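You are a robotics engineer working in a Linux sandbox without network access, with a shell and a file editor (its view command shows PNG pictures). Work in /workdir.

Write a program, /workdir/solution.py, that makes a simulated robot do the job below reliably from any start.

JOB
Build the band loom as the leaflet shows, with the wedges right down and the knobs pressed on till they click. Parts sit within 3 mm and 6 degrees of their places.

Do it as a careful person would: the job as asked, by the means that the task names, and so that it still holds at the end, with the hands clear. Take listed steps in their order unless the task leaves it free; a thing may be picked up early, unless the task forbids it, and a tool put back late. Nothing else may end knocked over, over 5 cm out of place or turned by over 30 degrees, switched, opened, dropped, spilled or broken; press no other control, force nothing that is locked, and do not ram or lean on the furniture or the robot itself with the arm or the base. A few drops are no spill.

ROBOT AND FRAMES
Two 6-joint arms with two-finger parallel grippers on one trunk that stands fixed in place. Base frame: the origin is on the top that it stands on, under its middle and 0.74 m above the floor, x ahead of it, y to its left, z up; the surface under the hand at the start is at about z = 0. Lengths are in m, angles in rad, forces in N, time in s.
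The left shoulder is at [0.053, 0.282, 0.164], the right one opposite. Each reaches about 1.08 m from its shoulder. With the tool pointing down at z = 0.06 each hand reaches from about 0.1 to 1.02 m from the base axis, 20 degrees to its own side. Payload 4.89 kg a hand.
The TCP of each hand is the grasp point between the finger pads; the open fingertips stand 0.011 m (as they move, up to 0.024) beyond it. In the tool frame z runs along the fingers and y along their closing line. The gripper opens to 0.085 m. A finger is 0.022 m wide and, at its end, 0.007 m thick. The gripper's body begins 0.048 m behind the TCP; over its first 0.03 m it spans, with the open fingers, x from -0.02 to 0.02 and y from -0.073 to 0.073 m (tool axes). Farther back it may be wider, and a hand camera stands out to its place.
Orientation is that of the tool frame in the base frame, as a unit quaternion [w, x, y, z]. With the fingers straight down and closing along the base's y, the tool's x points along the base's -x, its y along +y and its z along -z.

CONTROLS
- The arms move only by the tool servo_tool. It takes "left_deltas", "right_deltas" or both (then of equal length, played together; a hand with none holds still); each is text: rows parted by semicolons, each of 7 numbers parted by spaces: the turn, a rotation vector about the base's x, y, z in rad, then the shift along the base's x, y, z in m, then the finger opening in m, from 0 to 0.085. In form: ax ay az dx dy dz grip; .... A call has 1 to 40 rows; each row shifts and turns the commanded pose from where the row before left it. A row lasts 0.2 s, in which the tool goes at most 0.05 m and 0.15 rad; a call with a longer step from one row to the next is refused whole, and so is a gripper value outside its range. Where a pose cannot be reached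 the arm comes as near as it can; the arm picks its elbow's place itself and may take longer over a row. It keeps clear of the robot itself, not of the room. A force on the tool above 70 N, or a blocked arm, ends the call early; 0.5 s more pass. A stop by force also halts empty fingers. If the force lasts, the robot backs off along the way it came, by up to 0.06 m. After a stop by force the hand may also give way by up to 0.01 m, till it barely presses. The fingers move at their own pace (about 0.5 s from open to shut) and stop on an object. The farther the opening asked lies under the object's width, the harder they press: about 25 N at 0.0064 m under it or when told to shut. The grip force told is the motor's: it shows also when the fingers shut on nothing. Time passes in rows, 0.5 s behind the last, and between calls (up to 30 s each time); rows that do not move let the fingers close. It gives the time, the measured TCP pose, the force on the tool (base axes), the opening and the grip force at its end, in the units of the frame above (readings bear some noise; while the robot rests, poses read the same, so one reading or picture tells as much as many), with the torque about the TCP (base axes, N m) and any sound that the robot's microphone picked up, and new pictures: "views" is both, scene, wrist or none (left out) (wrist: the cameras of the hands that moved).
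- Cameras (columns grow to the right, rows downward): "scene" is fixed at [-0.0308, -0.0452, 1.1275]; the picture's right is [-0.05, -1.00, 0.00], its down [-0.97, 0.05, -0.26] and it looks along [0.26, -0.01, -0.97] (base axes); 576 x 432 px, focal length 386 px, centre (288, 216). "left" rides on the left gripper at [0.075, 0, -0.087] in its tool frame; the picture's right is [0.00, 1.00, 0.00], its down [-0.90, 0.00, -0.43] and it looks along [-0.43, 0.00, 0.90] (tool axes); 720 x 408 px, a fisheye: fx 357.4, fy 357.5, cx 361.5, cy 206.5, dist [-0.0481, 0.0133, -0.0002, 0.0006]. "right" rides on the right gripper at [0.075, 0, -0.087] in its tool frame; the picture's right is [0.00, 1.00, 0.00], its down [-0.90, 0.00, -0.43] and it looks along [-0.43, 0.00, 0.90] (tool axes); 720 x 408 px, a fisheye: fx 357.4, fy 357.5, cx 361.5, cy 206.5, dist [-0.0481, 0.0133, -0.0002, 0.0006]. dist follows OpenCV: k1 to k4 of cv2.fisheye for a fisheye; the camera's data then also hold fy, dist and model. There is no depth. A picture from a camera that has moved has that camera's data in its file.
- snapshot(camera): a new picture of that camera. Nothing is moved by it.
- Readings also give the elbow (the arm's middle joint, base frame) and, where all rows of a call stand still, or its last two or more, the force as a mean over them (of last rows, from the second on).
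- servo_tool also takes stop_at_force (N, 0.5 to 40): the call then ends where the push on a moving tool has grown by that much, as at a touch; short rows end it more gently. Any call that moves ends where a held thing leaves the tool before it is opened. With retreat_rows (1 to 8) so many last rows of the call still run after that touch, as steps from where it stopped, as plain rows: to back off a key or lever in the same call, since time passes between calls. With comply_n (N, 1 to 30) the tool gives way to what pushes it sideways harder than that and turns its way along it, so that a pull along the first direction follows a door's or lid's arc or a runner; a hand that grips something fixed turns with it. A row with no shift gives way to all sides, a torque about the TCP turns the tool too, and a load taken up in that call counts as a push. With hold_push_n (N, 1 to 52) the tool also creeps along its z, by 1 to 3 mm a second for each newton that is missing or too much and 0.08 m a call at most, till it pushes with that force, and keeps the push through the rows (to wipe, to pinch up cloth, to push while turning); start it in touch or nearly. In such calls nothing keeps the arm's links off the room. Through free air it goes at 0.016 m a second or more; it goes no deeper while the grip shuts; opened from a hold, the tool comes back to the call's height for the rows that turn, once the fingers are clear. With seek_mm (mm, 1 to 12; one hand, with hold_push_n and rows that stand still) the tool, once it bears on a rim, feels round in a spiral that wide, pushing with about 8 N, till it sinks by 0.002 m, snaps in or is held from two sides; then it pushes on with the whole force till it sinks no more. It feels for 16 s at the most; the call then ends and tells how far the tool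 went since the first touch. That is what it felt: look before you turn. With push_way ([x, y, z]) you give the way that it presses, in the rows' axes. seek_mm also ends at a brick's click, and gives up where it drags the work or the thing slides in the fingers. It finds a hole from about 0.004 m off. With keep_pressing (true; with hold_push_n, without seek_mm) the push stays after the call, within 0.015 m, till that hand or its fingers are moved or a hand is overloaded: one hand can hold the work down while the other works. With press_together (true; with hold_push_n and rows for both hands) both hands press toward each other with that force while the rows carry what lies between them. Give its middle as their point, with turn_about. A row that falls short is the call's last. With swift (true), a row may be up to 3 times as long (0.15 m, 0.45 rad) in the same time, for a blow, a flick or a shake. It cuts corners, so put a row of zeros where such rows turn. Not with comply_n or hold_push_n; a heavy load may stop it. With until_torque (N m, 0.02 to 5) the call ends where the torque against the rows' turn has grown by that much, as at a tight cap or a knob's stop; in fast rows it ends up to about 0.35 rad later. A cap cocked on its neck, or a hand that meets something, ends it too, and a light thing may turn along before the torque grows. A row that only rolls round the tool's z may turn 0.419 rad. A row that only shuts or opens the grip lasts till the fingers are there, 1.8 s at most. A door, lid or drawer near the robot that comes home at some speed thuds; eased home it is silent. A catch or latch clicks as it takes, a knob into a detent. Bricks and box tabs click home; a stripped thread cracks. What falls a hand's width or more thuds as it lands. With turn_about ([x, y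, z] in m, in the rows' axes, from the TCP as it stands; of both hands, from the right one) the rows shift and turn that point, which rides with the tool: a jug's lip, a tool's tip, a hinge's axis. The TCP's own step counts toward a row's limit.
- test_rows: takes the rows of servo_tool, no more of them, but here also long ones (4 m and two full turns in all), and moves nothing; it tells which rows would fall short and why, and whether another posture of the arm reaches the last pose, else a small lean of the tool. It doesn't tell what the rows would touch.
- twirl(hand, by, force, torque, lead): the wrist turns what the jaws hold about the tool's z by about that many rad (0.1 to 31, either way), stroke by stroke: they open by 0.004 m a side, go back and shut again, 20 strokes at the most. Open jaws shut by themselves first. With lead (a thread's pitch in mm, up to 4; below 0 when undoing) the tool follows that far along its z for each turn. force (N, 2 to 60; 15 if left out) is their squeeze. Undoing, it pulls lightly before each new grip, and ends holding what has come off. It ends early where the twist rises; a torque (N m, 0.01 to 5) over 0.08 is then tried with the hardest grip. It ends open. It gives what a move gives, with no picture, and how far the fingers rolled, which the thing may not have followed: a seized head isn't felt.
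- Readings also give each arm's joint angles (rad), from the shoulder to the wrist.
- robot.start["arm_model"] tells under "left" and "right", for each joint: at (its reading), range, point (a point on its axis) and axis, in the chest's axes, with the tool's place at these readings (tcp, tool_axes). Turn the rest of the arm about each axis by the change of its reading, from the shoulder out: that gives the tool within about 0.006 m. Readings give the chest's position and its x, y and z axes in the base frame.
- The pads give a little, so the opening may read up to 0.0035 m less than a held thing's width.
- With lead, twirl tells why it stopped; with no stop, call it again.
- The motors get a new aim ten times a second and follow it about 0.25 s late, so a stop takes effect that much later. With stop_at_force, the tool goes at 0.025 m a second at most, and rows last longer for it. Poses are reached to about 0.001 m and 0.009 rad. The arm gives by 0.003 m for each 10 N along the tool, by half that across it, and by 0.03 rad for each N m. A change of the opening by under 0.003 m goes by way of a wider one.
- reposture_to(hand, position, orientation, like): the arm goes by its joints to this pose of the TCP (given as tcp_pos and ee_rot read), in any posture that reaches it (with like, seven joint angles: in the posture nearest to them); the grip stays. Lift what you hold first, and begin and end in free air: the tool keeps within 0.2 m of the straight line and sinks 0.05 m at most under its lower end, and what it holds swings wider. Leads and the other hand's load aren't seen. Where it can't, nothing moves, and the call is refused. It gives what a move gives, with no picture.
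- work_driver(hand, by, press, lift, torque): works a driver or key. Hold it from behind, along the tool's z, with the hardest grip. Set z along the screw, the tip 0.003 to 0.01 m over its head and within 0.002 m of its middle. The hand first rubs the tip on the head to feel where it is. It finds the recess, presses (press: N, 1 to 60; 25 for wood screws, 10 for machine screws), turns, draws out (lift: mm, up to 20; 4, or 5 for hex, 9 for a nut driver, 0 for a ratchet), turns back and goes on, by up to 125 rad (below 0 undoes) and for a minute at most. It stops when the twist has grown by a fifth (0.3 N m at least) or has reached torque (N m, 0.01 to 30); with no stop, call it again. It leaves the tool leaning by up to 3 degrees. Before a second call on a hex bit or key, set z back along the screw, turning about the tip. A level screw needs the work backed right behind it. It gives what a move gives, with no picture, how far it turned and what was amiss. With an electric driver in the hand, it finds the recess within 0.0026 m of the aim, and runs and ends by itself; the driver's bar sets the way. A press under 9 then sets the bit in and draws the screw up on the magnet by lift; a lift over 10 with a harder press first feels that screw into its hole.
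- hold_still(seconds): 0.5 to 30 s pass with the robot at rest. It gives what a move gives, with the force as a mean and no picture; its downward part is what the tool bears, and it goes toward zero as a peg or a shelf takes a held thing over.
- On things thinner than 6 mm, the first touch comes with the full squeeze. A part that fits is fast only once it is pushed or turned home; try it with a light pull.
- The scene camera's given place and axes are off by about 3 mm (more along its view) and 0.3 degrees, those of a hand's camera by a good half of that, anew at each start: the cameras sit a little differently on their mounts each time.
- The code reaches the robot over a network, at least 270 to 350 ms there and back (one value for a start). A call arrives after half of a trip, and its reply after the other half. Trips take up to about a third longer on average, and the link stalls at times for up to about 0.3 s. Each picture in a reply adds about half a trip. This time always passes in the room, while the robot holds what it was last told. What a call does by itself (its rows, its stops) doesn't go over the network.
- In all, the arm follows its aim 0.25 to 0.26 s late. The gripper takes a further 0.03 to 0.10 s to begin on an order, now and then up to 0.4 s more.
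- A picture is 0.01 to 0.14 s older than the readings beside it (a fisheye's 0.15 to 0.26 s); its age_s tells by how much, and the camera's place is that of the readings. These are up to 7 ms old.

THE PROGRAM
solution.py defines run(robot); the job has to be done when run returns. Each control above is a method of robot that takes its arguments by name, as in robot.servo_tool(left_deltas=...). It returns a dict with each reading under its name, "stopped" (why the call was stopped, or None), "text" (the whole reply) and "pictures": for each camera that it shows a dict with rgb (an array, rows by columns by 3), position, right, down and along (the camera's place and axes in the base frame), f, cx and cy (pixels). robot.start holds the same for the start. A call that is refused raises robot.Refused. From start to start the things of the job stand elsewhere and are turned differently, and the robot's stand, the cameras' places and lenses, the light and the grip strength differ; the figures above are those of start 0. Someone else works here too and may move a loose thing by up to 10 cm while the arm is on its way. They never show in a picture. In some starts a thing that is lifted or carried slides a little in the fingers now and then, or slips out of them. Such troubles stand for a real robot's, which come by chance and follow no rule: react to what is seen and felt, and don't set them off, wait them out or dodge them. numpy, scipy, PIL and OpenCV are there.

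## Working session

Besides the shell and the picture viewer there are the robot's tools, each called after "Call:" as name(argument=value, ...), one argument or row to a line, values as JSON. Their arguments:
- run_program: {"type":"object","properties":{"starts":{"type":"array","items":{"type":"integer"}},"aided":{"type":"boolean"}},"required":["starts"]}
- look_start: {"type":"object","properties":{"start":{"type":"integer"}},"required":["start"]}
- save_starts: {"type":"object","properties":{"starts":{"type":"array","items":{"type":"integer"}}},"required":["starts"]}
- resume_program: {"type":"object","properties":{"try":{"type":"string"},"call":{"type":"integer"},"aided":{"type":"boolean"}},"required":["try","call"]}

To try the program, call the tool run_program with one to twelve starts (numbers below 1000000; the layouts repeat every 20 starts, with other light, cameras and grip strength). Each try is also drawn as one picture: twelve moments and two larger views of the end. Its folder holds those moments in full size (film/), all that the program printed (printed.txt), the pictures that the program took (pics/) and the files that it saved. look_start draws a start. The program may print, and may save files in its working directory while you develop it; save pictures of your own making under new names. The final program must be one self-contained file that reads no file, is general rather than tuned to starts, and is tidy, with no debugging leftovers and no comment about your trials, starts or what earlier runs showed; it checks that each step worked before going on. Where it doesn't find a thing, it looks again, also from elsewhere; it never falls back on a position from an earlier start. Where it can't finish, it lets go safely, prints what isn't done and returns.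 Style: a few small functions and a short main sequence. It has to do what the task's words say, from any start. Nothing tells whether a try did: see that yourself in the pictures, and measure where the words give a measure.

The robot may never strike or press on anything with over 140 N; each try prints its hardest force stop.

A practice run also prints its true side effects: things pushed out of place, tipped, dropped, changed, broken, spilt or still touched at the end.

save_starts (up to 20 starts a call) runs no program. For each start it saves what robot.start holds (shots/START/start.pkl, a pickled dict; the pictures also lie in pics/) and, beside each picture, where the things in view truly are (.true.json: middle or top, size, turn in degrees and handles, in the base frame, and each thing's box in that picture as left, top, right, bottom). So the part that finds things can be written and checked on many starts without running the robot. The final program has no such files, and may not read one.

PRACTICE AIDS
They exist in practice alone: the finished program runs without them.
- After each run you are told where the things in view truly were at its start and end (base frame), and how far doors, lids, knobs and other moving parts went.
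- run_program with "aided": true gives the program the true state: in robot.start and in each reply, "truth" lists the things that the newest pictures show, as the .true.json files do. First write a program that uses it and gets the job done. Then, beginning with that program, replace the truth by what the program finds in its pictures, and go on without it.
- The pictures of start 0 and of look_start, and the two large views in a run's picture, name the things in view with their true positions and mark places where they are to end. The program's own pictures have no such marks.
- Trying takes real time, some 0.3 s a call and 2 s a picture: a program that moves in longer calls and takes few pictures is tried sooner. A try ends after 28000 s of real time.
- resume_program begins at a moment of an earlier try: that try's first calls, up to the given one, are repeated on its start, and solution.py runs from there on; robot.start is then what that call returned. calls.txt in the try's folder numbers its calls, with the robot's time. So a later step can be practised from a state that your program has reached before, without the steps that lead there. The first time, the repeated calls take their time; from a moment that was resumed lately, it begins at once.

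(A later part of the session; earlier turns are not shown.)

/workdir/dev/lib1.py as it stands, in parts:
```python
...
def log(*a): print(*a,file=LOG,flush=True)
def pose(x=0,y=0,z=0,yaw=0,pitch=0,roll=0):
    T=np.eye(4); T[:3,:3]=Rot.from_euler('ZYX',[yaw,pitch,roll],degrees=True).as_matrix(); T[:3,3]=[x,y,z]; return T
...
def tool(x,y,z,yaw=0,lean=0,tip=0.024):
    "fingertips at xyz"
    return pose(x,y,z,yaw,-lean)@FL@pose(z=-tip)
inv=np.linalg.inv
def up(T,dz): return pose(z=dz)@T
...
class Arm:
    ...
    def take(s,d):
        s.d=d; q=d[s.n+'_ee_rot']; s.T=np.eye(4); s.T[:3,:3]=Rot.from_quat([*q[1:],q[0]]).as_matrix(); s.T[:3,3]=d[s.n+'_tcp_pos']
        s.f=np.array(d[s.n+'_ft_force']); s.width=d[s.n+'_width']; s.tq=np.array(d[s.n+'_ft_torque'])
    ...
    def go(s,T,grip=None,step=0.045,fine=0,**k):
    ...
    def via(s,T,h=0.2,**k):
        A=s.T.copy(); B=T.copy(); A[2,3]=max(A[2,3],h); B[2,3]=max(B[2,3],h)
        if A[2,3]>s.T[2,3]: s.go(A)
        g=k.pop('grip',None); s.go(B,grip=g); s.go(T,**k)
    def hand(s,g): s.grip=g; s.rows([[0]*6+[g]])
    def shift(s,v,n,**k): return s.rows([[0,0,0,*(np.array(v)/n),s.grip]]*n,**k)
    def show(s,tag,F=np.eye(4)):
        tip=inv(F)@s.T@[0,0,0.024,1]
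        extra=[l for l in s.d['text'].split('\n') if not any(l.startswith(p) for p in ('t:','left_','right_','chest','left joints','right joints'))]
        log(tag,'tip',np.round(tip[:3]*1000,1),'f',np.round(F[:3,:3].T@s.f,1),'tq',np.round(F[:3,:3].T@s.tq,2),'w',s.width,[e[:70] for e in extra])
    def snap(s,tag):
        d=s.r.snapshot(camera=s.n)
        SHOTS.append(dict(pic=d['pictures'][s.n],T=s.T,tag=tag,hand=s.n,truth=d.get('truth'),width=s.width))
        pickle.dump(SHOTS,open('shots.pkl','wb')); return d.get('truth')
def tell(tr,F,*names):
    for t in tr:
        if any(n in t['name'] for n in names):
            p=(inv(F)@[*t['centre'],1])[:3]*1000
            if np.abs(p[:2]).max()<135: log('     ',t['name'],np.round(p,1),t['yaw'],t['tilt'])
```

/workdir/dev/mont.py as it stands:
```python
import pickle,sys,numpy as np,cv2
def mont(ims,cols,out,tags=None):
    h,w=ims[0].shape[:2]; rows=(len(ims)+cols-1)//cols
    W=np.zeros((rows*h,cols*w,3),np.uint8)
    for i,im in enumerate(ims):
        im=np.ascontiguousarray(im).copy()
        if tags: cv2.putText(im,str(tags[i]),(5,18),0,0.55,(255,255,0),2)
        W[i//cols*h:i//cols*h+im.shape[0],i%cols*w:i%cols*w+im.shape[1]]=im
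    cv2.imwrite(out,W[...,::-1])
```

```bash
cd /workdir; d=$(ls -d runs/* | tail -1); cat $d/log.txt | cut -c1-200; cat > dev/shots.py <<'E'
import sys; sys.path.insert(0,'/workdir/dev')
from mont import *
import glob
d=sys.argv[1] if not sys.argv[1].isdigit() else glob.glob('/workdir/runs/%03d_*'%int(sys.argv[1]))[0]
S=pickle.load(open(d+'/shots.pkl','rb'))
ix=[int(a) for a in sys.argv[2:]] or range(len(S))
print([(i,s['tag']) for i,s in enumerate(S)])
mont([S[i]['pic']['rgb'] for i in ix],2,'/workdir/a.png',[(i,S[i]['tag']) for i in ix])
E
python3 dev/shots.py $d 1 2 8 9 10 12
```

```text
   go left ['1.9/4', '0.8/4', '0.8/4', '0.8/4'] [-8.6 -7.3 -4.9 -0.6 -0.2  0.2] None
side grip tip [ 0.1  0.5 40.1] f [ 1.2 -0.2  0.9] tq [-0.01 -0.03 -0.01] w 0.0141 []
   go left ['0.5/1', '0.5/1', '0.9/2', '0.5/1'] [ 0.2  2.   0.8 -0.5 -0.1 -0.6] None
slide tip [-107.1    0.8   40.7] f [ 0.1 -0.3 -2.3] tq [-0.02  0.01  0.01] w 0.0141 []
slide tip [-101.5    0.2   40.3] f [-0.   0.6 -1.4] tq [-0.07  0.03 -0.01] w 0.0141 []
slide tip [-95.9   0.3  39.9] f [ 0.  -0.2 -1.7] tq [ 0.03 -0.    0.03] w 0.0141 []
slide tip [-89.5   0.6  40.5] f [ 0.6 -0.2 -1.7] tq [-0.03  0.    0.  ] w 0.0141 []
slide tip [-83.7   0.5  40.1] f [ 0.2 -0.1 -1. ] tq [-0.03 -0.02 -0.01] w 0.0141 []
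slide tip [-77.4   0.7  39.9] f [-0.1 -0.2 -1.6] tq [ 0.01 -0.01  0.03] w 0.0141 []
slide tip [-71.7   0.8  39.8] f [ 0.5 -0.1 -1.5] tq [ 0.03  0.01 -0.02] w 0.0141 []
      loom base [ 1.   0.2 16. ] -103.0 0
      loom side [-71.8   1.1  33. ] -102.0 0
      loom base [ 1.   0.2 16. ] -103.0 0
      loom side [-71.8   1.1  33. ] -102.0 0
   go right ['0.9/5', '0.7/6', '1.2/6', '0.7/4'] [-4.   1.9 -5.1  0.1  0.4  0.1] None
side grip tip [-0.1 -0.8 40.9] f [ 0.3 -0.3  1.5] tq [-0.   -0.05 -0.09] w 0.0142 []
   go right ['1.4/8', '0.5/4', '0.7/2', '0.7/2'] [ 6.2  1.4  0.8 -0.1 -0.7 -0.5] None
slide tip [108.7  -0.4  40.9] f [ 3.5 -0.6  8. ] tq [-0.01 -0.07 -0.03] w 0.0142 []
slide tip [101.8  -0.3  40.6] f [1.4 0.5 6.9] tq [-0.08 -0.04 -0.02] w 0.0142 []
slide tip [96.4 -0.7 40.7] f [3.  1.3 6.8] tq [ 0.06 -0.07 -0.01] w 0.0142 []
slide tip [90.3 -0.7 40.7] f [ 2.1 -1.2  7.3] tq [ 0.01 -0.06 -0.05] w 0.0142 []
slide tip [84.1 -1.  40.7] f [3.8 1.4 7.5] tq [ 0.11 -0.03 -0.01] w 0.0142 []
slide tip [79.  -1.2 40.8] f [ 3.9 -0.6  8.1] tq [ 0.01 -0.11  0.01] w 0.0142 []
slide tip [72.3 -1.  40.7] f [2.7 0.3 7.8] tq [ 0.03 -0.09 -0.05] w 0.0142 []
      loom base [ 0.  0. 16.] -102.0 0
      loom side [-72.8   0.9  33. ] -102.0 0
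      loom side [71.8 -1.1 33. ] -102.0 0
      loom base [ 0.  0. 16.] -102.0 0
      loom side [-72.8   0.9  33. ] -102.0 0
      loom side [71.8 -1.1 33. ] -102.0 0
   go left ['1.5/9', '0.1/6', '0.1/4'] [-0.1  2.  -3.9  0.   0.   0.1] None
wedge grip tip [ 0.  -0.  66.9] f [ 0.2 -0.3 -0.1] tq [-0.03  0.    0.02] w 0.0079 []
   go right [] [-1.3  4.5  4.4  2.8 -2.1  1. ] None
   go left ['0.2/2'] [ 2.  -0.2  0.8 -0.1  0.   0.2] None
wedge down tip [-83.8  33.3  92.1] f [-0.2 -0.1  0.8] tq [0.01 0.01 0.  ] w 0.0079 []
wedge down tip [-83.8  33.3  88. ] f [0.1 0.3 0.5] tq [ 0.05 -0.02 -0.02] w 0.0079 []
wedge down tip [-83.5  33.2  84.6] f [0.7 0.8 0.2] tq [0.09 0.01 0.01] w 0.0079 []
wedge down tip [-83.4  33.   80.3] f [-0.1  0.4 -0.7] tq [-0.    0.01 -0.01] w 0.0079 []
wedge down tip [-83.6  32.9  76.4] f [ 0.4 -0.3 -0.1] tq [0.02 0.01 0.  ] w 0.0079 []
wedge down tip [-83.5  33.2  72. ] f [ 0.4  0.1 -0.6] tq [ 0.03 -0.03  0.  ] w 0.0079 []
wedge down tip [-83.7  33.1  70.6] f [-1.7 -1.   5.8] tq [-0.06  0.07  0.  ] w 0.0079 []
wedge down tip [-83.9  33.3  70.1] f [-3.5 -2.3 13.8] tq [-0.13  0.07 -0.02] w 0.0079 []
wedge down tip [-83.7  33.6  67.5] f [-2.6 -0.6 19.8] tq [-0.05  0.07  0.  ] w 0.0079 []
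      loom base [-0.8 -1.2 17. ] -102.0 1
      loom wedge [-83.8  33.3  48. ] -102.0 0
   go left [] [0.  0.  0.  1.1 0.1 8. ] None
      loom base [ 0.2 -1.  16. ] -102.0 0
      loom wedge [-83.8  33.3  49. ] -102.0 0
[(0, 'side held'), (1, 'side before'), (2, 'side on'), (3, 'side on'), (4, 'side held'), (5, 'side before'), (6, 'side on'), (7, 'side on'), (8, 'wedge held'), (9, 'wedge from the side'), (10, 'wedge over'), (11, 'wedge in'), (12, 'wedge in')]
```

View /workdir/a.png

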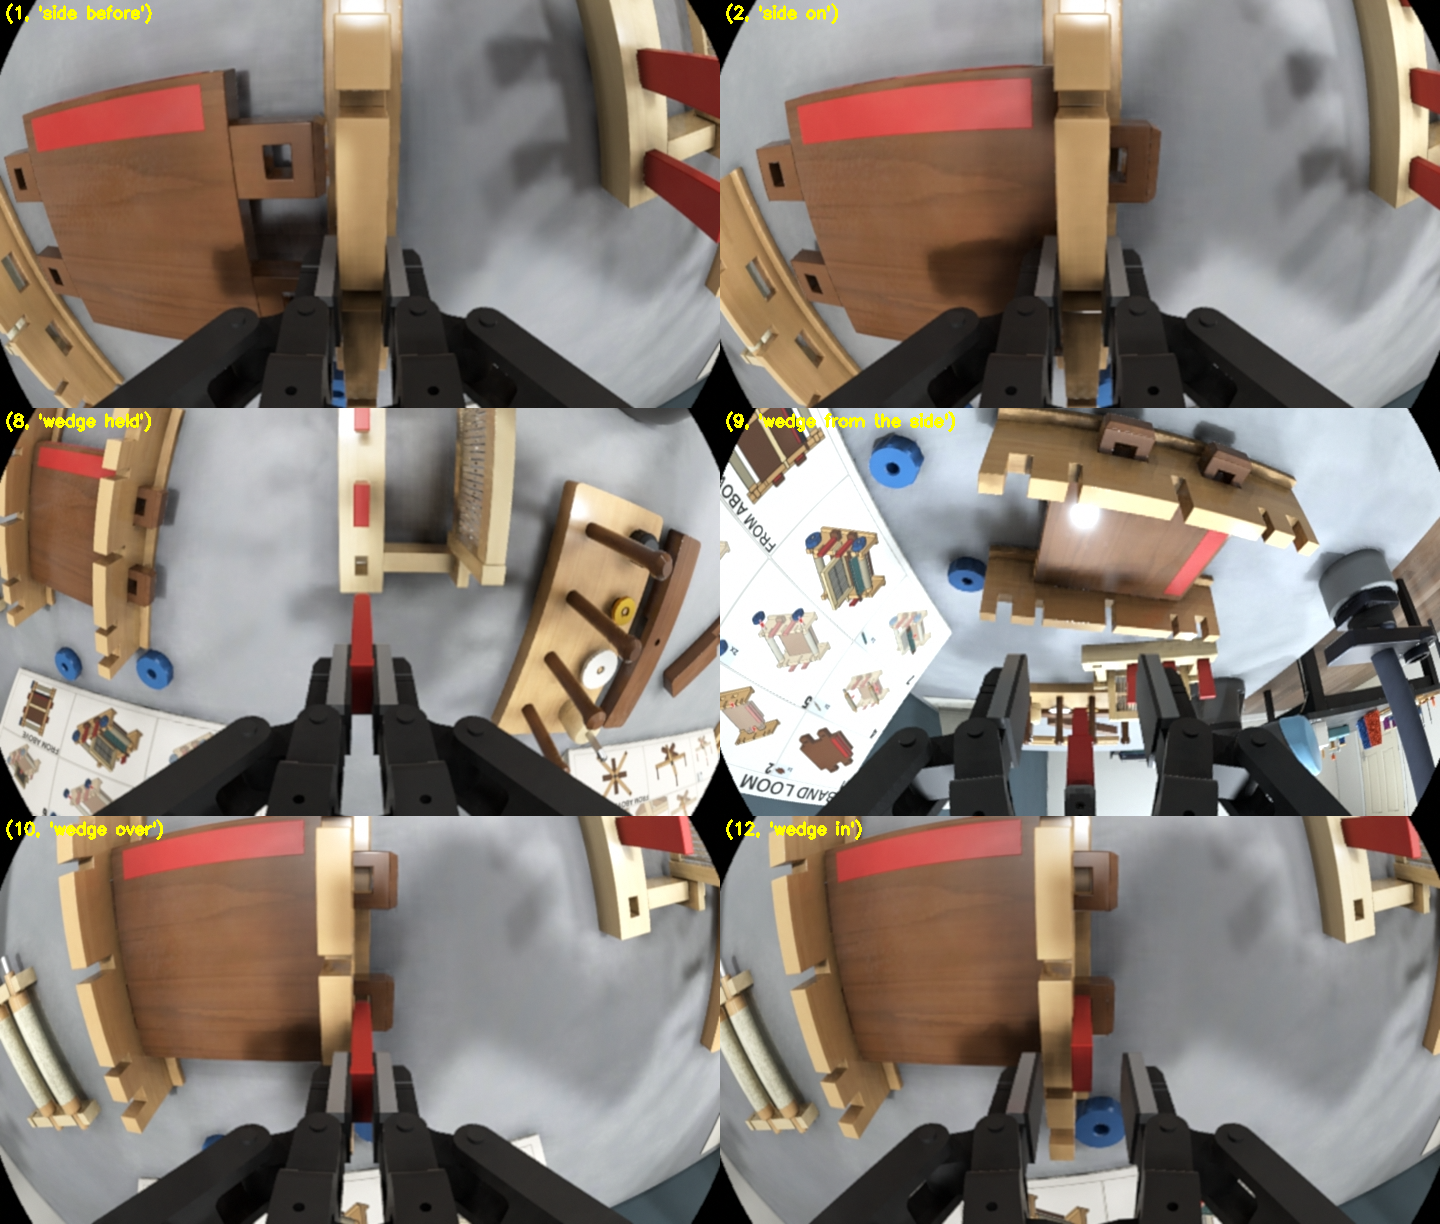

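```bash
cd /workdir; cat > solution.py <<'E'
import sys,os; sys.path.insert(0,'/workdir/dev')
from lib1 import *
def run(robot):
    r=Arm(robot,'right'); l=Arm(robot,'left')
    B=pose(0.2893,-0.06,0,-102.2)
    RP=tool(0.35,-0.45,0.28); LP=tool(0.35,0.4,0.28)
    for (wx,wy),(sx,sy) in (((0.258,0.194),(-1,-1)),((0.208,0.188),(1,1)),((0.159,0.182),(1,-1))):
        W=pose(wx,wy,0,7)
        l.via(W@tool(0,0,0.067),grip=0.03,fine=1); l.hand(0)
        l.go(up(l.T,0.08),step=0.02)
        G=B@pose(sx*0.0837,sy*0.034,0,90)@tool(0,0,0.067-0.006+0.035)
        l.via(G,fine=2)
        l.shift([0,0,-0.03],15,stop_at_force=8); l.show('wedge down',B)
        l.hand(0.03); l.go(up(l.T,0.03))
    tell(l.snap('wedge in'),B,'base','wedge','side')
    l.via(LP)
    for (bx,by),sy in (((0.318,-0.287),1),((0.319,-0.342),-1)):
        M=pose(bx,by,0,1)
        r.via(M@tool(0.008,0,0.012),grip=0.034,fine=2); r.hand(0); r.show('beam grip',M)
        r.go(up(r.T,0.08),step=0.02); r.snap('beam held')
        G=B@pose(0,sy*0.092,0,180)@tool(0,0,0.052-0.008+0.03)
        r.via(G,fine=2); r.snap('beam over')
        r.shift([0,0,-0.036],18,stop_at_force=5); r.show('beam down',B)
        r.hand(0.04); r.go(up(r.T,0.08)); tell(r.snap('beam in'),B,'base','beam')
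    K=pose(0.463,-0.137,0,0)
    r.via(K@tool(0,0,0.003,90),grip=0.055,fine=2); r.hand(0); r.show('knob grip',K)
    r.via(tool(0.40,-0.42,0.0035,0),h=0.15); r.hand(0.055); r.go(up(r.T,0.05)); r.snap('knob put')
E
```

```text
(no output)
```

Call:
resume_program(
  try="runs/006_start0",
  call=84,
  aided=true,
)

```text
start 0: the program ran to its end; ended at 241 s after 93 calls; force stops 1, the hardest at 70 N; side effects: none; picture: runs/007_start0/film.png
truly, at the start (base frame, m): loom base middle [0.29, -0.06, 0.016], turned -102.0 degrees; loom side middle [0.296, 0.104, 0.033], turned -99.0 degrees; loom side middle [0.335, -0.229, 0.033], turned -88.0 degrees; loom wedge middle [0.159, 0.182, 0.045], turned -83.0 degrees; loom wedge middle [0.208, 0.188, 0.045], turned -83.0 degrees; loom wedge middle [0.258, 0.194, 0.045], turned -83.0 degrees; loom wedge middle [0.308, 0.2, 0.045], turned -83.0 degrees; heddle middle [0.225, 0.26, 0.05], turned 7.0 degrees; loom beam middle [0.318, -0.287, 0.02], turned -89.0 degrees; loom beam middle [0.319, -0.342, 0.02], turned -89.0 degrees; stick shuttle middle [0.269, -0.504, 0.014], turned 4.0 degrees; beam knob middle [0.441, 0.007, 0.008], turned -9.0 degrees; beam knob middle [0.463, -0.137, 0.008], turned -81.0 degrees; loom leaflet middle [0.599, -0.07, 0.133], turned -90.0 degrees; beam holder middle [0.327, -0.339, 0.013], turned -89.0 degrees; yarn peg middle [0.43, 0.38, 0.058], turned -90.0 degrees
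truly, at the end (base frame, m): loom base middle [0.289, -0.06, 0.016], turned -102.0 degrees; loom side middle [0.304, 0.011, 0.033], turned -102.0 degrees; loom side middle [0.274, -0.13, 0.033], turned -102.0 degrees; loom wedge middle [0.239, -0.135, 0.049], turned -102.0 degrees; loom wedge middle [0.304, -0.148, 0.049], turned -102.0 degrees; loom wedge middle [0.273, 0.029, 0.049], turned -102.0 degrees; loom wedge middle [0.339, 0.015, 0.049], turned -102.0 degrees; heddle middle [0.225, 0.26, 0.05], turned 7.0 degrees; loom beam middle [0.378, -0.087, 0.052], turned -12.0 degrees; loom beam middle [0.198, -0.049, 0.052], turned -12.0 degrees; stick shuttle middle [0.269, -0.504, 0.014], turned 4.0 degrees; beam knob middle [0.441, 0.007, 0.008], turned -9.0 degrees; beam knob middle [0.402, -0.421, 0.021], turned -167.0 degrees; beam holder middle [0.327, -0.34, 0.013], turned -89.0 degrees; yarn peg middle [0.37, 0.38, 0.058], turned -90.0 degrees; yarn peg middle [0.31, 0.38, 0.058], turned -90.0 degrees
```

```bash
cd /workdir; d=$(ls -d runs/* | tail -1); cat $d/log.txt | cut -c1-200; tail -3 $d/calls.txt; python3 dev/shots.py $d 1 2 6 7
```

```text
   go left ['1.8/6'] [ 6.   0.4 -1.9 -0.3 -0.5 -0.5] None
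   go left ['0.8/7', '0.6/6'] [-0.8 -8.  -4.6 -0.6 -0.4 -0.1] None
wedge down tip [-84.  -33.7  70.4] f [ 1.4 -0.4  1.6] tq [-0.02 -0.01 -0.01] w 0.0082 ['stopped in row 15 (left hand): the force on the tool changed by as muc']
   go left ['1.4/7'] [-4.  -0.2 -1.9 -0.7  0.   0.3] None
   go left ['2.1/7', '0.5/4'] [-6.2 -1.4  1.5 -0.3 -0.2  0.7] None
wedge down tip [82.5 33.3 70.7] f [ 0.  -0.1  0.9] tq [-0.01  0.02 -0.04] w 0.0082 ['stopped in row 15 (left hand): the force on the tool changed by as muc']
   go left ['1.5/8'] [4.  0.2 4.1 0.2 0.1 0.2] None
   go left ['1.0/5', '0.8/3'] [ 2.2  1.8  1.5 -0.2  0.3  0.4] None
wedge down tip [ 84.4 -33.4  70.9] f [0.  0.  1.2] tq [-0.02  0.02  0.  ] w 0.008 ['stopped in row 15 (left hand): the force on the tool changed by as muc']
      loom base [ 0.1 -0.3 16. ] -102.0 0
      loom side [-72.5  -0.6  33. ] -102.0 0
      loom side [71.7 -0.2 33. ] -102.0 0
      loom wedge [ 83.9 -33.3  49. ] -102.0 0
      loom wedge [82.9 33.  49. ] -102.0 0
      loom wedge [-83.5 -34.7  49. ] -102.0 0
      loom wedge [-83.8  32.7  49. ] -102.0 0
   go right ['1.7/5', '1.0/5'] [ 6.   0.1  7.5  0.2 -0.7 -0.4] None
beam grip tip [ 7.8  0.5 12.3] f [-0.6  0.2  0.4] tq [0.   0.02 0.  ] w 0.0216 []
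   go right ['0.8/7', '0.6/5'] [ 3.1  2.5  5.3 -0.7 -0.1  0. ] None
beam down tip [-0.3 92.4 44.2] f [-0.4  0.2  0.4] tq [ 0.06  0.   -0.01] w 0.0216 ['stopped in row 17 (right hand): the force on the tool changed by as mu']
      loom base [ 0.1 -0.3 16. ] -102.0 0
      loom beam [ 7.6 92.4 52. ] -12.0 90
      beam knob [-97.5 134.1   8. ] -9.0 0
   go right ['1.5/5', '0.6/12'] [-2.  -2.   5.5 -0.4 -0.4  0.5] None
beam grip tip [ 8.3 -0.4 11.6] f [ 0.2 -0.4  0.1] tq [ 0.01 -0.01  0.02] w 0.0212 []
   go right ['0.7/2', '1.2/2'] [ 1.3 -1.6 -0.4 -0.3  0.2 -0.1] None
beam down tip [  0.1 -92.   43.7] f [ 0.5 -0.5 -0.1] tq [-0.02  0.02  0.01] w 0.0212 ['stopped in row 18 (right hand): the force on the tool changed by as mu']
      loom base [ 0.1 -0.3 16. ] -102.0 0
      loom beam [ 7.6 92.4 52. ] -12.0 90
      loom beam [  8.5 -91.6  52. ] -12.0 90
      beam knob [-97.5 134.1   8. ] -9.0 0
   go right ['0.9/8', '0.7/3'] [ 0.  -0.  -0.  -0.5  0.3  0.5] None
knob grip tip [ 0.3 -0.4  3.5] f [0.3 0.  0.4] tq [ 0.01 -0.01 -0.01] w 0.0397 []
   go right [] [-14.   -8.   -2.   -2.4   0.6 -19.6] stopped in row 3 (right hand): the force on the tool passed its limit at 70 N (the readings are from after the stop); the commanded pose is now the
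175 238.9 s servo_tool
176 240.1 s servo_tool
177 240.4 s snapshot
[(0, 'wedge in'), (1, 'beam held'), (2, 'beam over'), (3, 'beam in'), (4, 'beam held'), (5, 'beam over'), (6, 'beam in'), (7, 'knob put')]
```

View /workdir/a.png

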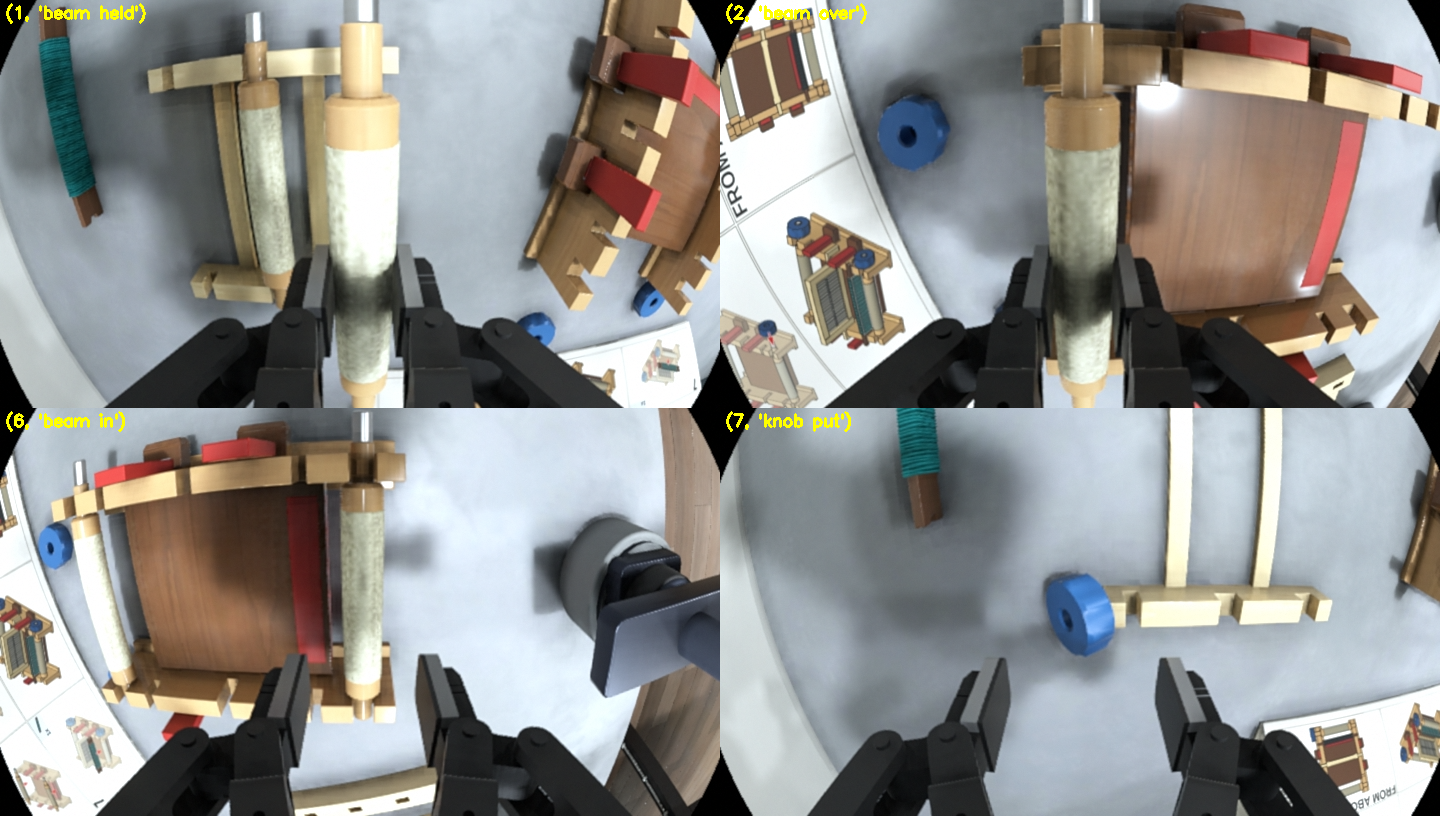

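```bash
cd /workdir; grep -n snapshot runs/007_start0/calls.txt | tail -3; cat > solution.py <<'E'
import sys,os; sys.path.insert(0,'/workdir/dev')
from lib1 import *
def run(robot):
    r=Arm(robot,'right'); l=Arm(robot,'left')
    B=pose(0.2893,-0.06,0,-102.2)
    K=pose(0.463,-0.137,0,0)
    r.via(K@tool(0,0,0.003,90),grip=0.055,fine=2); r.hand(0); r.show('knob grip',K)
    r.via(tool(0.45,-0.48,0.0035,0),h=0.15,fine=1); r.hand(0.06); r.go(up(r.T,0.05))
    K=pose(0.45,-0.48,0,0)
    G=tool(0.0078,0,0.0095,0,-45,0.0225)
    r.go(up(K@G,0.04)); r.snap('knob over'); r.go(K@G,fine=3); r.hand(0); r.show('knob grip',K)
    G=inv(K)@r.T
    r.go(up(r.T,0.1)); r.snap('knob held')
    # knob frame: z along +x of the loom, origin at its inner face
    P=B@pose(0.112,0.092,0.052)@pose(pitch=90)@pose(yaw=180)@G
    log(P.round(3))
    l.via(B@tool(-0.098,0.092,0.043,90),grip=0,fine=2); l.shift(B[:3,0]*0.004,4,stop_at_force=2); l.show('back',B); l.snap('backing')
    r.via(up(P,0.03),h=0.22); r.snap('above stub'); r.go(P,fine=3); r.snap('at stub'); l.snap('backing')
    for i in range(16):
        r.shift(-B[:3,0]*(0.008 if i==0 else 0.002),2); r.show('press',B); l.take(r.d); l.show('    left',B)
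    tell(r.snap('pressed'),B,'base','beam')
    r.hand(0.06); r.shift(B[:3,0]*0.03+[0,0,0.03],2); tell(r.snap('pressed'),B,'base','beam')
E
```

```text
161:161 214.8 s snapshot
165:165 222.0 s snapshot
177:177 240.4 s snapshot
```

Call:
resume_program(
  try="runs/007_start0",
  call=164,
  aided=true,
)

```text
start 0: the program ran to its end; ended at 292 s after 57 calls; force stops 0; side effects: loom beam1 is still touched; picture: runs/008_start0/film.png
truly, at the start (base frame, m): loom base middle [0.29, -0.06, 0.016], turned -102.0 degrees; loom side middle [0.296, 0.104, 0.033], turned -99.0 degrees; loom side middle [0.335, -0.229, 0.033], turned -88.0 degrees; loom wedge middle [0.159, 0.182, 0.045], turned -83.0 degrees; loom wedge middle [0.208, 0.188, 0.045], turned -83.0 degrees; loom wedge middle [0.258, 0.194, 0.045], turned -83.0 degrees; loom wedge middle [0.308, 0.2, 0.045], turned -83.0 degrees; heddle middle [0.225, 0.26, 0.05], turned 7.0 degrees; loom beam middle [0.318, -0.287, 0.02], turned -89.0 degrees; loom beam middle [0.319, -0.342, 0.02], turned -89.0 degrees; stick shuttle middle [0.269, -0.504, 0.014], turned 4.0 degrees; beam knob middle [0.441, 0.007, 0.008], turned -9.0 degrees; beam knob middle [0.463, -0.137, 0.008], turned -81.0 degrees; loom leaflet middle [0.599, -0.07, 0.133], turned -90.0 degrees; beam holder middle [0.327, -0.339, 0.013], turned -89.0 degrees; yarn peg middle [0.43, 0.38, 0.058], turned -90.0 degrees
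truly, at the end (base frame, m): loom base middle [0.29, -0.061, 0.016], turned -102.0 degrees; loom side middle [0.305, 0.01, 0.033], turned -102.0 degrees; loom side middle [0.275, -0.133, 0.033], turned -103.0 degrees; loom wedge middle [0.239, -0.137, 0.049], turned -102.0 degrees; loom wedge middle [0.305, -0.151, 0.049], turned -103.0 degrees; loom wedge middle [0.275, 0.028, 0.049], turned -102.0 degrees; loom wedge middle [0.34, 0.014, 0.049], turned -102.0 degrees; heddle middle [0.225, 0.261, 0.05], turned 7.0 degrees; loom beam middle [0.377, -0.092, 0.052], turned -12.0 degrees; loom beam middle [0.198, -0.05, 0.052], turned -12.0 degrees; stick shuttle middle [0.269, -0.504, 0.014], turned 4.0 degrees; beam knob middle [0.441, 0.007, 0.008], turned -9.0 degrees; beam knob middle [0.36, -0.175, 0.052], turned 167.0 degrees; beam holder middle [0.327, -0.339, 0.013], turned -89.0 degrees; loom leaflet middle [0.599, -0.07, 0.133], turned -90.0 degrees; wedge holder middle [0.229, 0.228, 0.014], turned -83.0 degrees
```

```bash
cd /workdir; d=$(ls -d runs/* | tail -1); cat $d/log.txt | cut -c1-200; tail -1 $d/calls.txt; python3 dev/shots.py $d 0 1 3 4 5 7
```

```text
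   go right ['1.2/6', '1.0/5'] [-1.4  1.4  2.8 -0.2 -0.4  0.5] None
knob grip tip [0.2 0.4 2.6] f [-0.7  0.5  0. ] tq [0.02 0.   0.01] w 0.0398 []
   go right ['1.0/5'] [-4.  -2.   2.  -0.4  0.6  0.3] None
   go right ['1.1/8', '0.4/6', '0.8/2'] [ 0.8 -6.8  1.8 -0.1  0.1  0.2] None
knob grip tip [ 6.8 -0.1  8.6] f [0.3 0.2 0.5] tq [-0.03  0.01  0.  ] w 0.0386 []
[[-0.146 -0.979  0.144  0.35 ]
 [-0.697  0.205  0.687 -0.214]
 [-0.702  0.    -0.712  0.076]
 [ 0.     0.     0.     1.   ]]
   go left ['2.1/4', '0.4/6'] [-0.  -0.  -2.7  1.2  0.5  1.1] None
back tip [-93.3  90.9  41.9] f [-0.4  1.  -0.1] tq [0.   0.03 0.02] w 0.0 []
   go right ['0.9/7', '0.8/5', '0.3/8'] [ 1.4  4.   4.7 -0.1 -0.1 -0.1] None
press tip [112.9  92.4  59.5] f [0.1 0.2 0.2] tq [ 0.01 -0.01 -0.03] w 0.0386 []
    left tip [-93.1  91.   41.8] f [-1.   0.2 -0.5] tq [ 0.   -0.01  0.  ] w 0.0 []
press tip [110.9  92.   59.4] f [-0.1 -0.4 -0.6] tq [-0.02 -0.    0.02] w 0.0386 []
    left tip [-93.1  91.   41.8] f [-1.2 -0.7 -0.9] tq [ 0.01  0.02 -0.04] w 0.0 []
press tip [109.2  92.2  59.2] f [-0.2  0.6 -0.2] tq [ 0.   -0.01  0.02] w 0.0386 []
    left tip [-93.1  91.   41.8] f [-0.6  0.2 -0.5] tq [ 0.01  0.01 -0.01] w 0.0 []
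press tip [107.   92.8  58.9] f [ 0.3 -0.9  0. ] tq [-0.02  0.04  0.01] w 0.0387 []
    left tip [-93.1  91.   41.8] f [-0.5 -0.1  0.2] tq [-0.01 -0.    0.  ] w 0.0 []
press tip [106.4  92.8  61.3] f [5.3 0.1 7.6] tq [-0.02  0.03 -0.17] w 0.0324 []
    left tip [-93.9  90.9  42.2] f [-3.2 -0.6  0.2] tq [0.02 0.06 0.02] w 0.0 []
press tip [105.2  93.1  61.4] f [ 7.8 -0.4  7. ] tq [-0.04 -0.03 -0.16] w 0.0324 []
    left tip [-94.6  91.1  42.2] f [-5.9 -0.5  1.8] tq [0.05 0.07 0.01] w 0.0 []
press tip [103.7  93.   61.6] f [10.3  0.7  7.4] tq [ 0.02 -0.06 -0.23] w 0.0324 []
    left tip [-95.4  90.7  42. ] f [-7.6 -1.6  1.2] tq [0.03 0.1  0.05] w 0.0 []
press tip [102.1  93.   61.9] f [12.7 -0.3 10. ] tq [-0.06 -0.1  -0.23] w 0.0324 []
    left tip [-96.   90.7  41.9] f [-9.8 -1.1  1. ] tq [-0.01  0.12  0.03] w 0.0 []
press tip [101.1  93.5  61.9] f [15.2 -1.8 10.8] tq [-0.06 -0.09 -0.29] w 0.0324 []
    left tip [-96.6  90.6  41.9] f [-11.5  -2.1   0.5] tq [-0.02  0.16  0.02] w 0.0 []
press tip [99.1 93.5 62.2] f [16.  -0.1 10.2] tq [-0.   -0.08 -0.44] w 0.0324 []
    left tip [-97.3  90.6  41.6] f [-13.3  -1.3   0.5] tq [0.03 0.17 0.02] w 0.0 []
press tip [98.1 93.3 62.1] f [18.3 -0.2  8.8] tq [-0.05 -0.12 -0.51] w 0.0324 []
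    left tip [-97.7  90.5  41.6] f [-14.3  -2.1  -0.1] tq [0.02 0.17 0.04] w 0.0 []
press tip [96.9 94.1 62.4] f [22.7  1.6  8.6] tq [ 0.06 -0.18 -0.59] w 0.0324 []
    left tip [-98.7  90.4  41.6] f [-18.1  -2.5   1.7] tq [0.03 0.19 0.05] w 0.0 []
press tip [95.6 94.1 62.2] f [26.2  2.1  8.3] tq [ 0.06 -0.23 -0.59] w 0.0324 []
    left tip [-99.6  90.3  41.7] f [-21.9  -1.7   1.2] tq [-0.02  0.23  0.04] w 0.0 []
press tip [94.1 94.4 62.2] f [29.3  1.9 12.4] tq [ 0.01 -0.3  -0.55] w 0.0327 []
    left tip [-100.5   90.4   41.5] f [-24.1  -2.1   1.9] tq [-0.03  0.25  0.06] w 0.0 []
press tip [93.2 94.5 62.5] f [32.1  1.4 12.8] tq [-0.01 -0.35 -0.46] w 0.0327 []
    left tip [-101.2   90.5   41.7] f [-25.9  -2.7   2.7] tq [-0.01  0.29  0.07] w 0.0 []
press tip [91.9 94.6 62.8] f [35.7  0.8 12.7] tq [ 0.06 -0.47 -0.38] w 0.0333 []
    left tip [-101.9   90.7   41.4] f [-28.8  -1.9   2.3] tq [0.01 0.33 0.1 ] w 0.0 []
      loom base [-0.1  0.7 16. ] -101.0 0
      loom beam [ 4.5 92.7 52. ] -11.0 90
      loom beam [  8.3 -90.6  52. ] -11.0 90
      beam knob [-97.5 134.1   8. ] -9.0 0
      beam knob [88.8 95.6 52. ] -107.0 85
      loom base [ 0.8  0.9 16. ] -102.0 0
      loom beam [12.7 92.5 52. ] -12.0 90
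      loom beam [  9.5 -91.4  52. ] -12.0 90
      beam knob [-97.5 134.1   8. ] -9.0 0
      beam knob [97.5 93.4 52. ] 167.0 90
221 291.7 s snapshot
[(0, 'knob over'), (1, 'knob held'), (2, 'backing'), (3, 'above stub'), (4, 'at stub'), (5, 'backing'), (6, 'pressed'), (7, 'pressed')]
```

View /workdir/a.png

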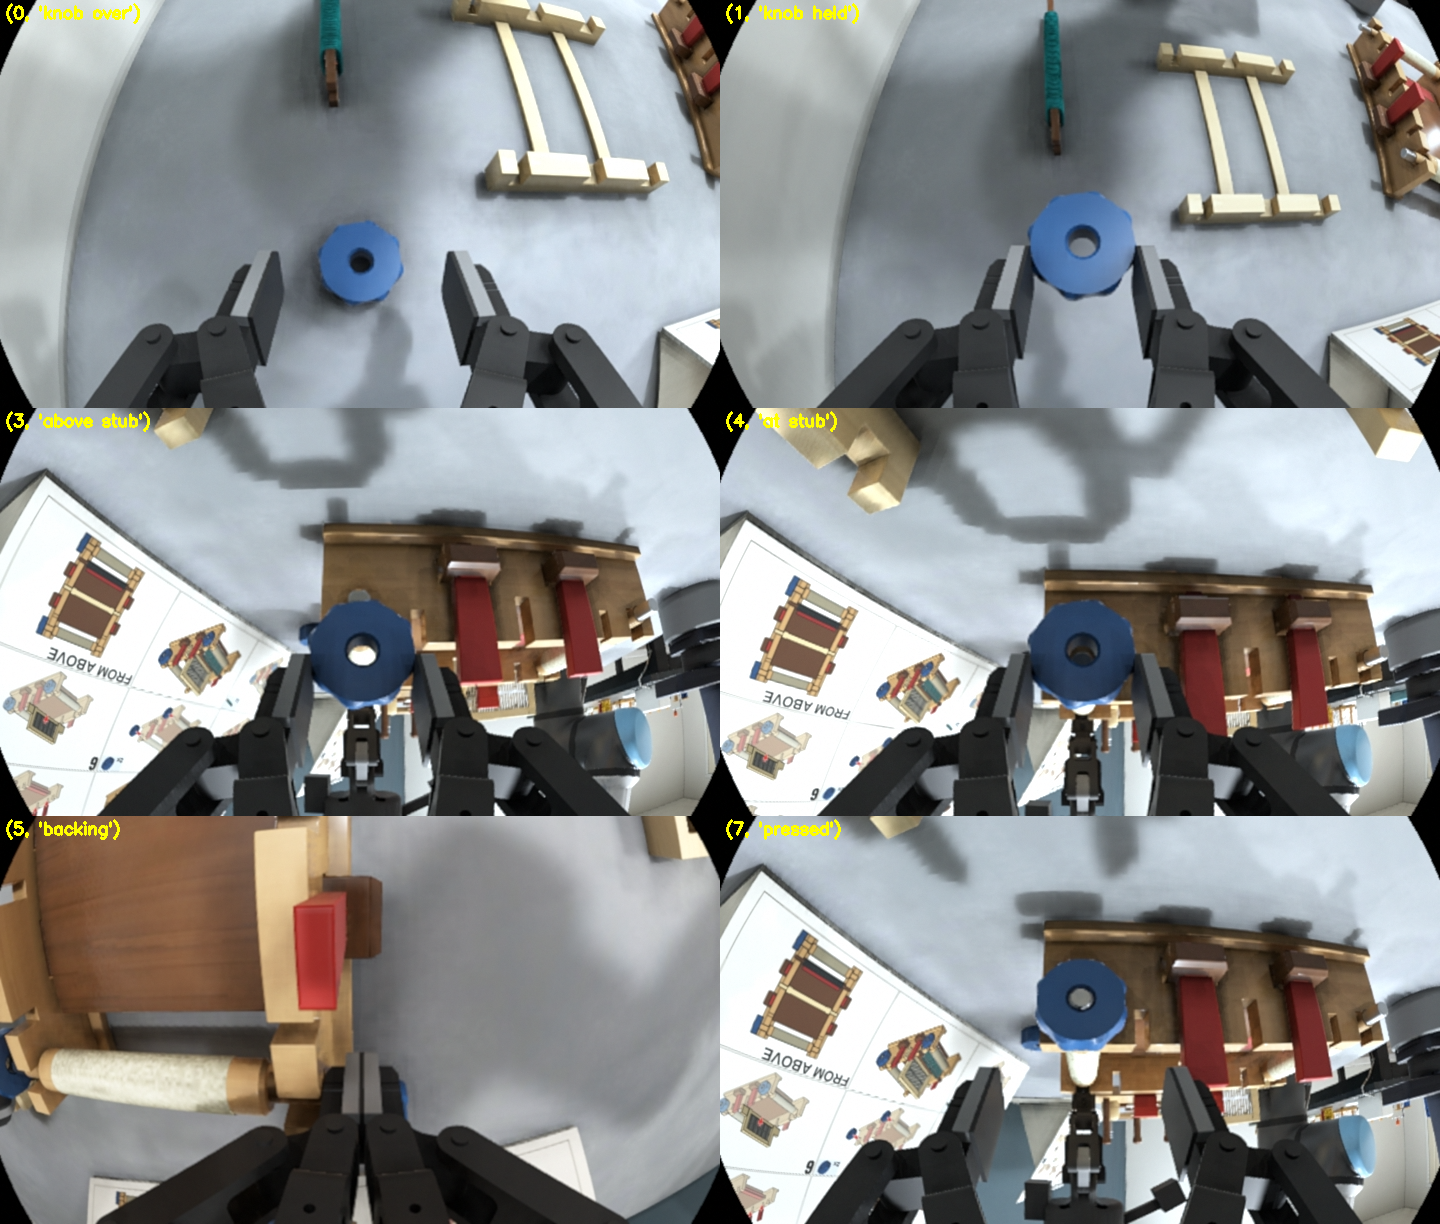

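```bash
cd /workdir; cat > solution.py <<'E'
import sys,os; sys.path.insert(0,'/workdir/dev')
from lib1 import *
def run(robot):
    r=Arm(robot,'right'); l=Arm(robot,'left')
    B=pose(0.2893,-0.06,0,-102.2)
    K=pose(0.463,-0.137,0,0)
    r.via(K@tool(0,0,0.003,90),grip=0.055,fine=2); r.hand(0); r.show('knob grip',K)
    r.via(tool(0.45,-0.48,0.0035,0),h=0.15,fine=1); r.hand(0.06); r.go(up(r.T,0.05))
    K=pose(0.45,-0.48,0,0)
    G=tool(-0.0078,0,0.0095,0,-45,0.0225)
    r.go(up(K@G,0.04)); r.snap('knob over'); r.go(K@G,fine=3); r.hand(0); r.show('knob grip',K)
    G=inv(K)@r.T
    r.go(up(r.T,0.1)); r.snap('knob held')
    P=B@pose(0.112,0.092,0.052)@pose(pitch=90)@pose(yaw=180)@G
    l.via(B@tool(-0.098,0.092,0.043,90),grip=0,fine=2); l.shift(B[:3,0]*0.004,4,stop_at_force=2); l.show('back',B)
    r.via(up(P,0.04),h=0.22); r.snap('above stub'); r.go(P,fine=3); r.snap('at stub')
    for i in range(16):
        r.shift(-B[:3,0]*(0.01 if i==0 else 0.0022),2); r.show('press',B); l.take(r.d); l.show('    left',B)
        log([ (k,v) for k,v in r.d.items() if not k.startswith(('left_','right_','chest','t','pictures','stopped'))])
        if i%3==0: tell(r.snap('pressed'),B@pose(0,0.092),'beam')
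    for i in range(4):
        r.shift(B[:3,0]*0.004,2); r.show('back',B); l.take(r.d); l.show('    left',B); tell(r.snap('pressed'),B@pose(0,0.092),'beam')
    for i in range(3):
        r.shift(B[:3,0]*0.003,2); r.show('pull',B); l.take(r.d); l.show('    left',B); tell(r.snap('pressed'),B@pose(0,0.092),'beam')
E
```

```text
(no output)
```

Call:
resume_program(
  try="runs/007_start0",
  call=164,
  aided=true,
)

```text
start 0: the program ran to its end; ended at 300 s after 71 calls; force stops 0; side effects: loom wheel2 is still touched; loom beam1 is still touched; picture: runs/009_start0/film.png
truly, at the start (base frame, m): loom base middle [0.29, -0.06, 0.016], turned -102.0 degrees; loom side middle [0.296, 0.104, 0.033], turned -99.0 degrees; loom side middle [0.335, -0.229, 0.033], turned -88.0 degrees; loom wedge middle [0.159, 0.182, 0.045], turned -83.0 degrees; loom wedge middle [0.208, 0.188, 0.045], turned -83.0 degrees; loom wedge middle [0.258, 0.194, 0.045], turned -83.0 degrees; loom wedge middle [0.308, 0.2, 0.045], turned -83.0 degrees; heddle middle [0.225, 0.26, 0.05], turned 7.0 degrees; loom beam middle [0.318, -0.287, 0.02], turned -89.0 degrees; loom beam middle [0.319, -0.342, 0.02], turned -89.0 degrees; stick shuttle middle [0.269, -0.504, 0.014], turned 4.0 degrees; beam knob middle [0.441, 0.007, 0.008], turned -9.0 degrees; beam knob middle [0.463, -0.137, 0.008], turned -81.0 degrees; loom leaflet middle [0.599, -0.07, 0.133], turned -90.0 degrees; beam holder middle [0.327, -0.339, 0.013], turned -89.0 degrees; yarn peg middle [0.43, 0.38, 0.058], turned -90.0 degrees
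truly, at the end (base frame, m): loom base middle [0.289, -0.059, 0.016], turned -103.0 degrees; loom side middle [0.305, 0.012, 0.033], turned -102.0 degrees; loom side middle [0.273, -0.131, 0.033], turned -103.0 degrees; loom wedge middle [0.238, -0.134, 0.049], turned -103.0 degrees; loom wedge middle [0.303, -0.149, 0.049], turned -103.0 degrees; loom wedge middle [0.275, 0.03, 0.049], turned -102.0 degrees; loom wedge middle [0.34, 0.016, 0.049], turned -102.0 degrees; heddle middle [0.225, 0.261, 0.05], turned 7.0 degrees; loom beam middle [0.376, -0.091, 0.052], turned -12.0 degrees; loom beam middle [0.198, -0.047, 0.052], turned -12.0 degrees; stick shuttle middle [0.269, -0.504, 0.014], turned 4.0 degrees; beam knob middle [0.441, 0.007, 0.008], turned -9.0 degrees; beam knob middle [0.355, -0.193, 0.065], turned -88.0 degrees; beam holder middle [0.327, -0.339, 0.013], turned -89.0 degrees; loom leaflet middle [0.599, -0.07, 0.133], turned -90.0 degrees; wedge holder middle [0.229, 0.228, 0.014], turned -83.0 degrees
```

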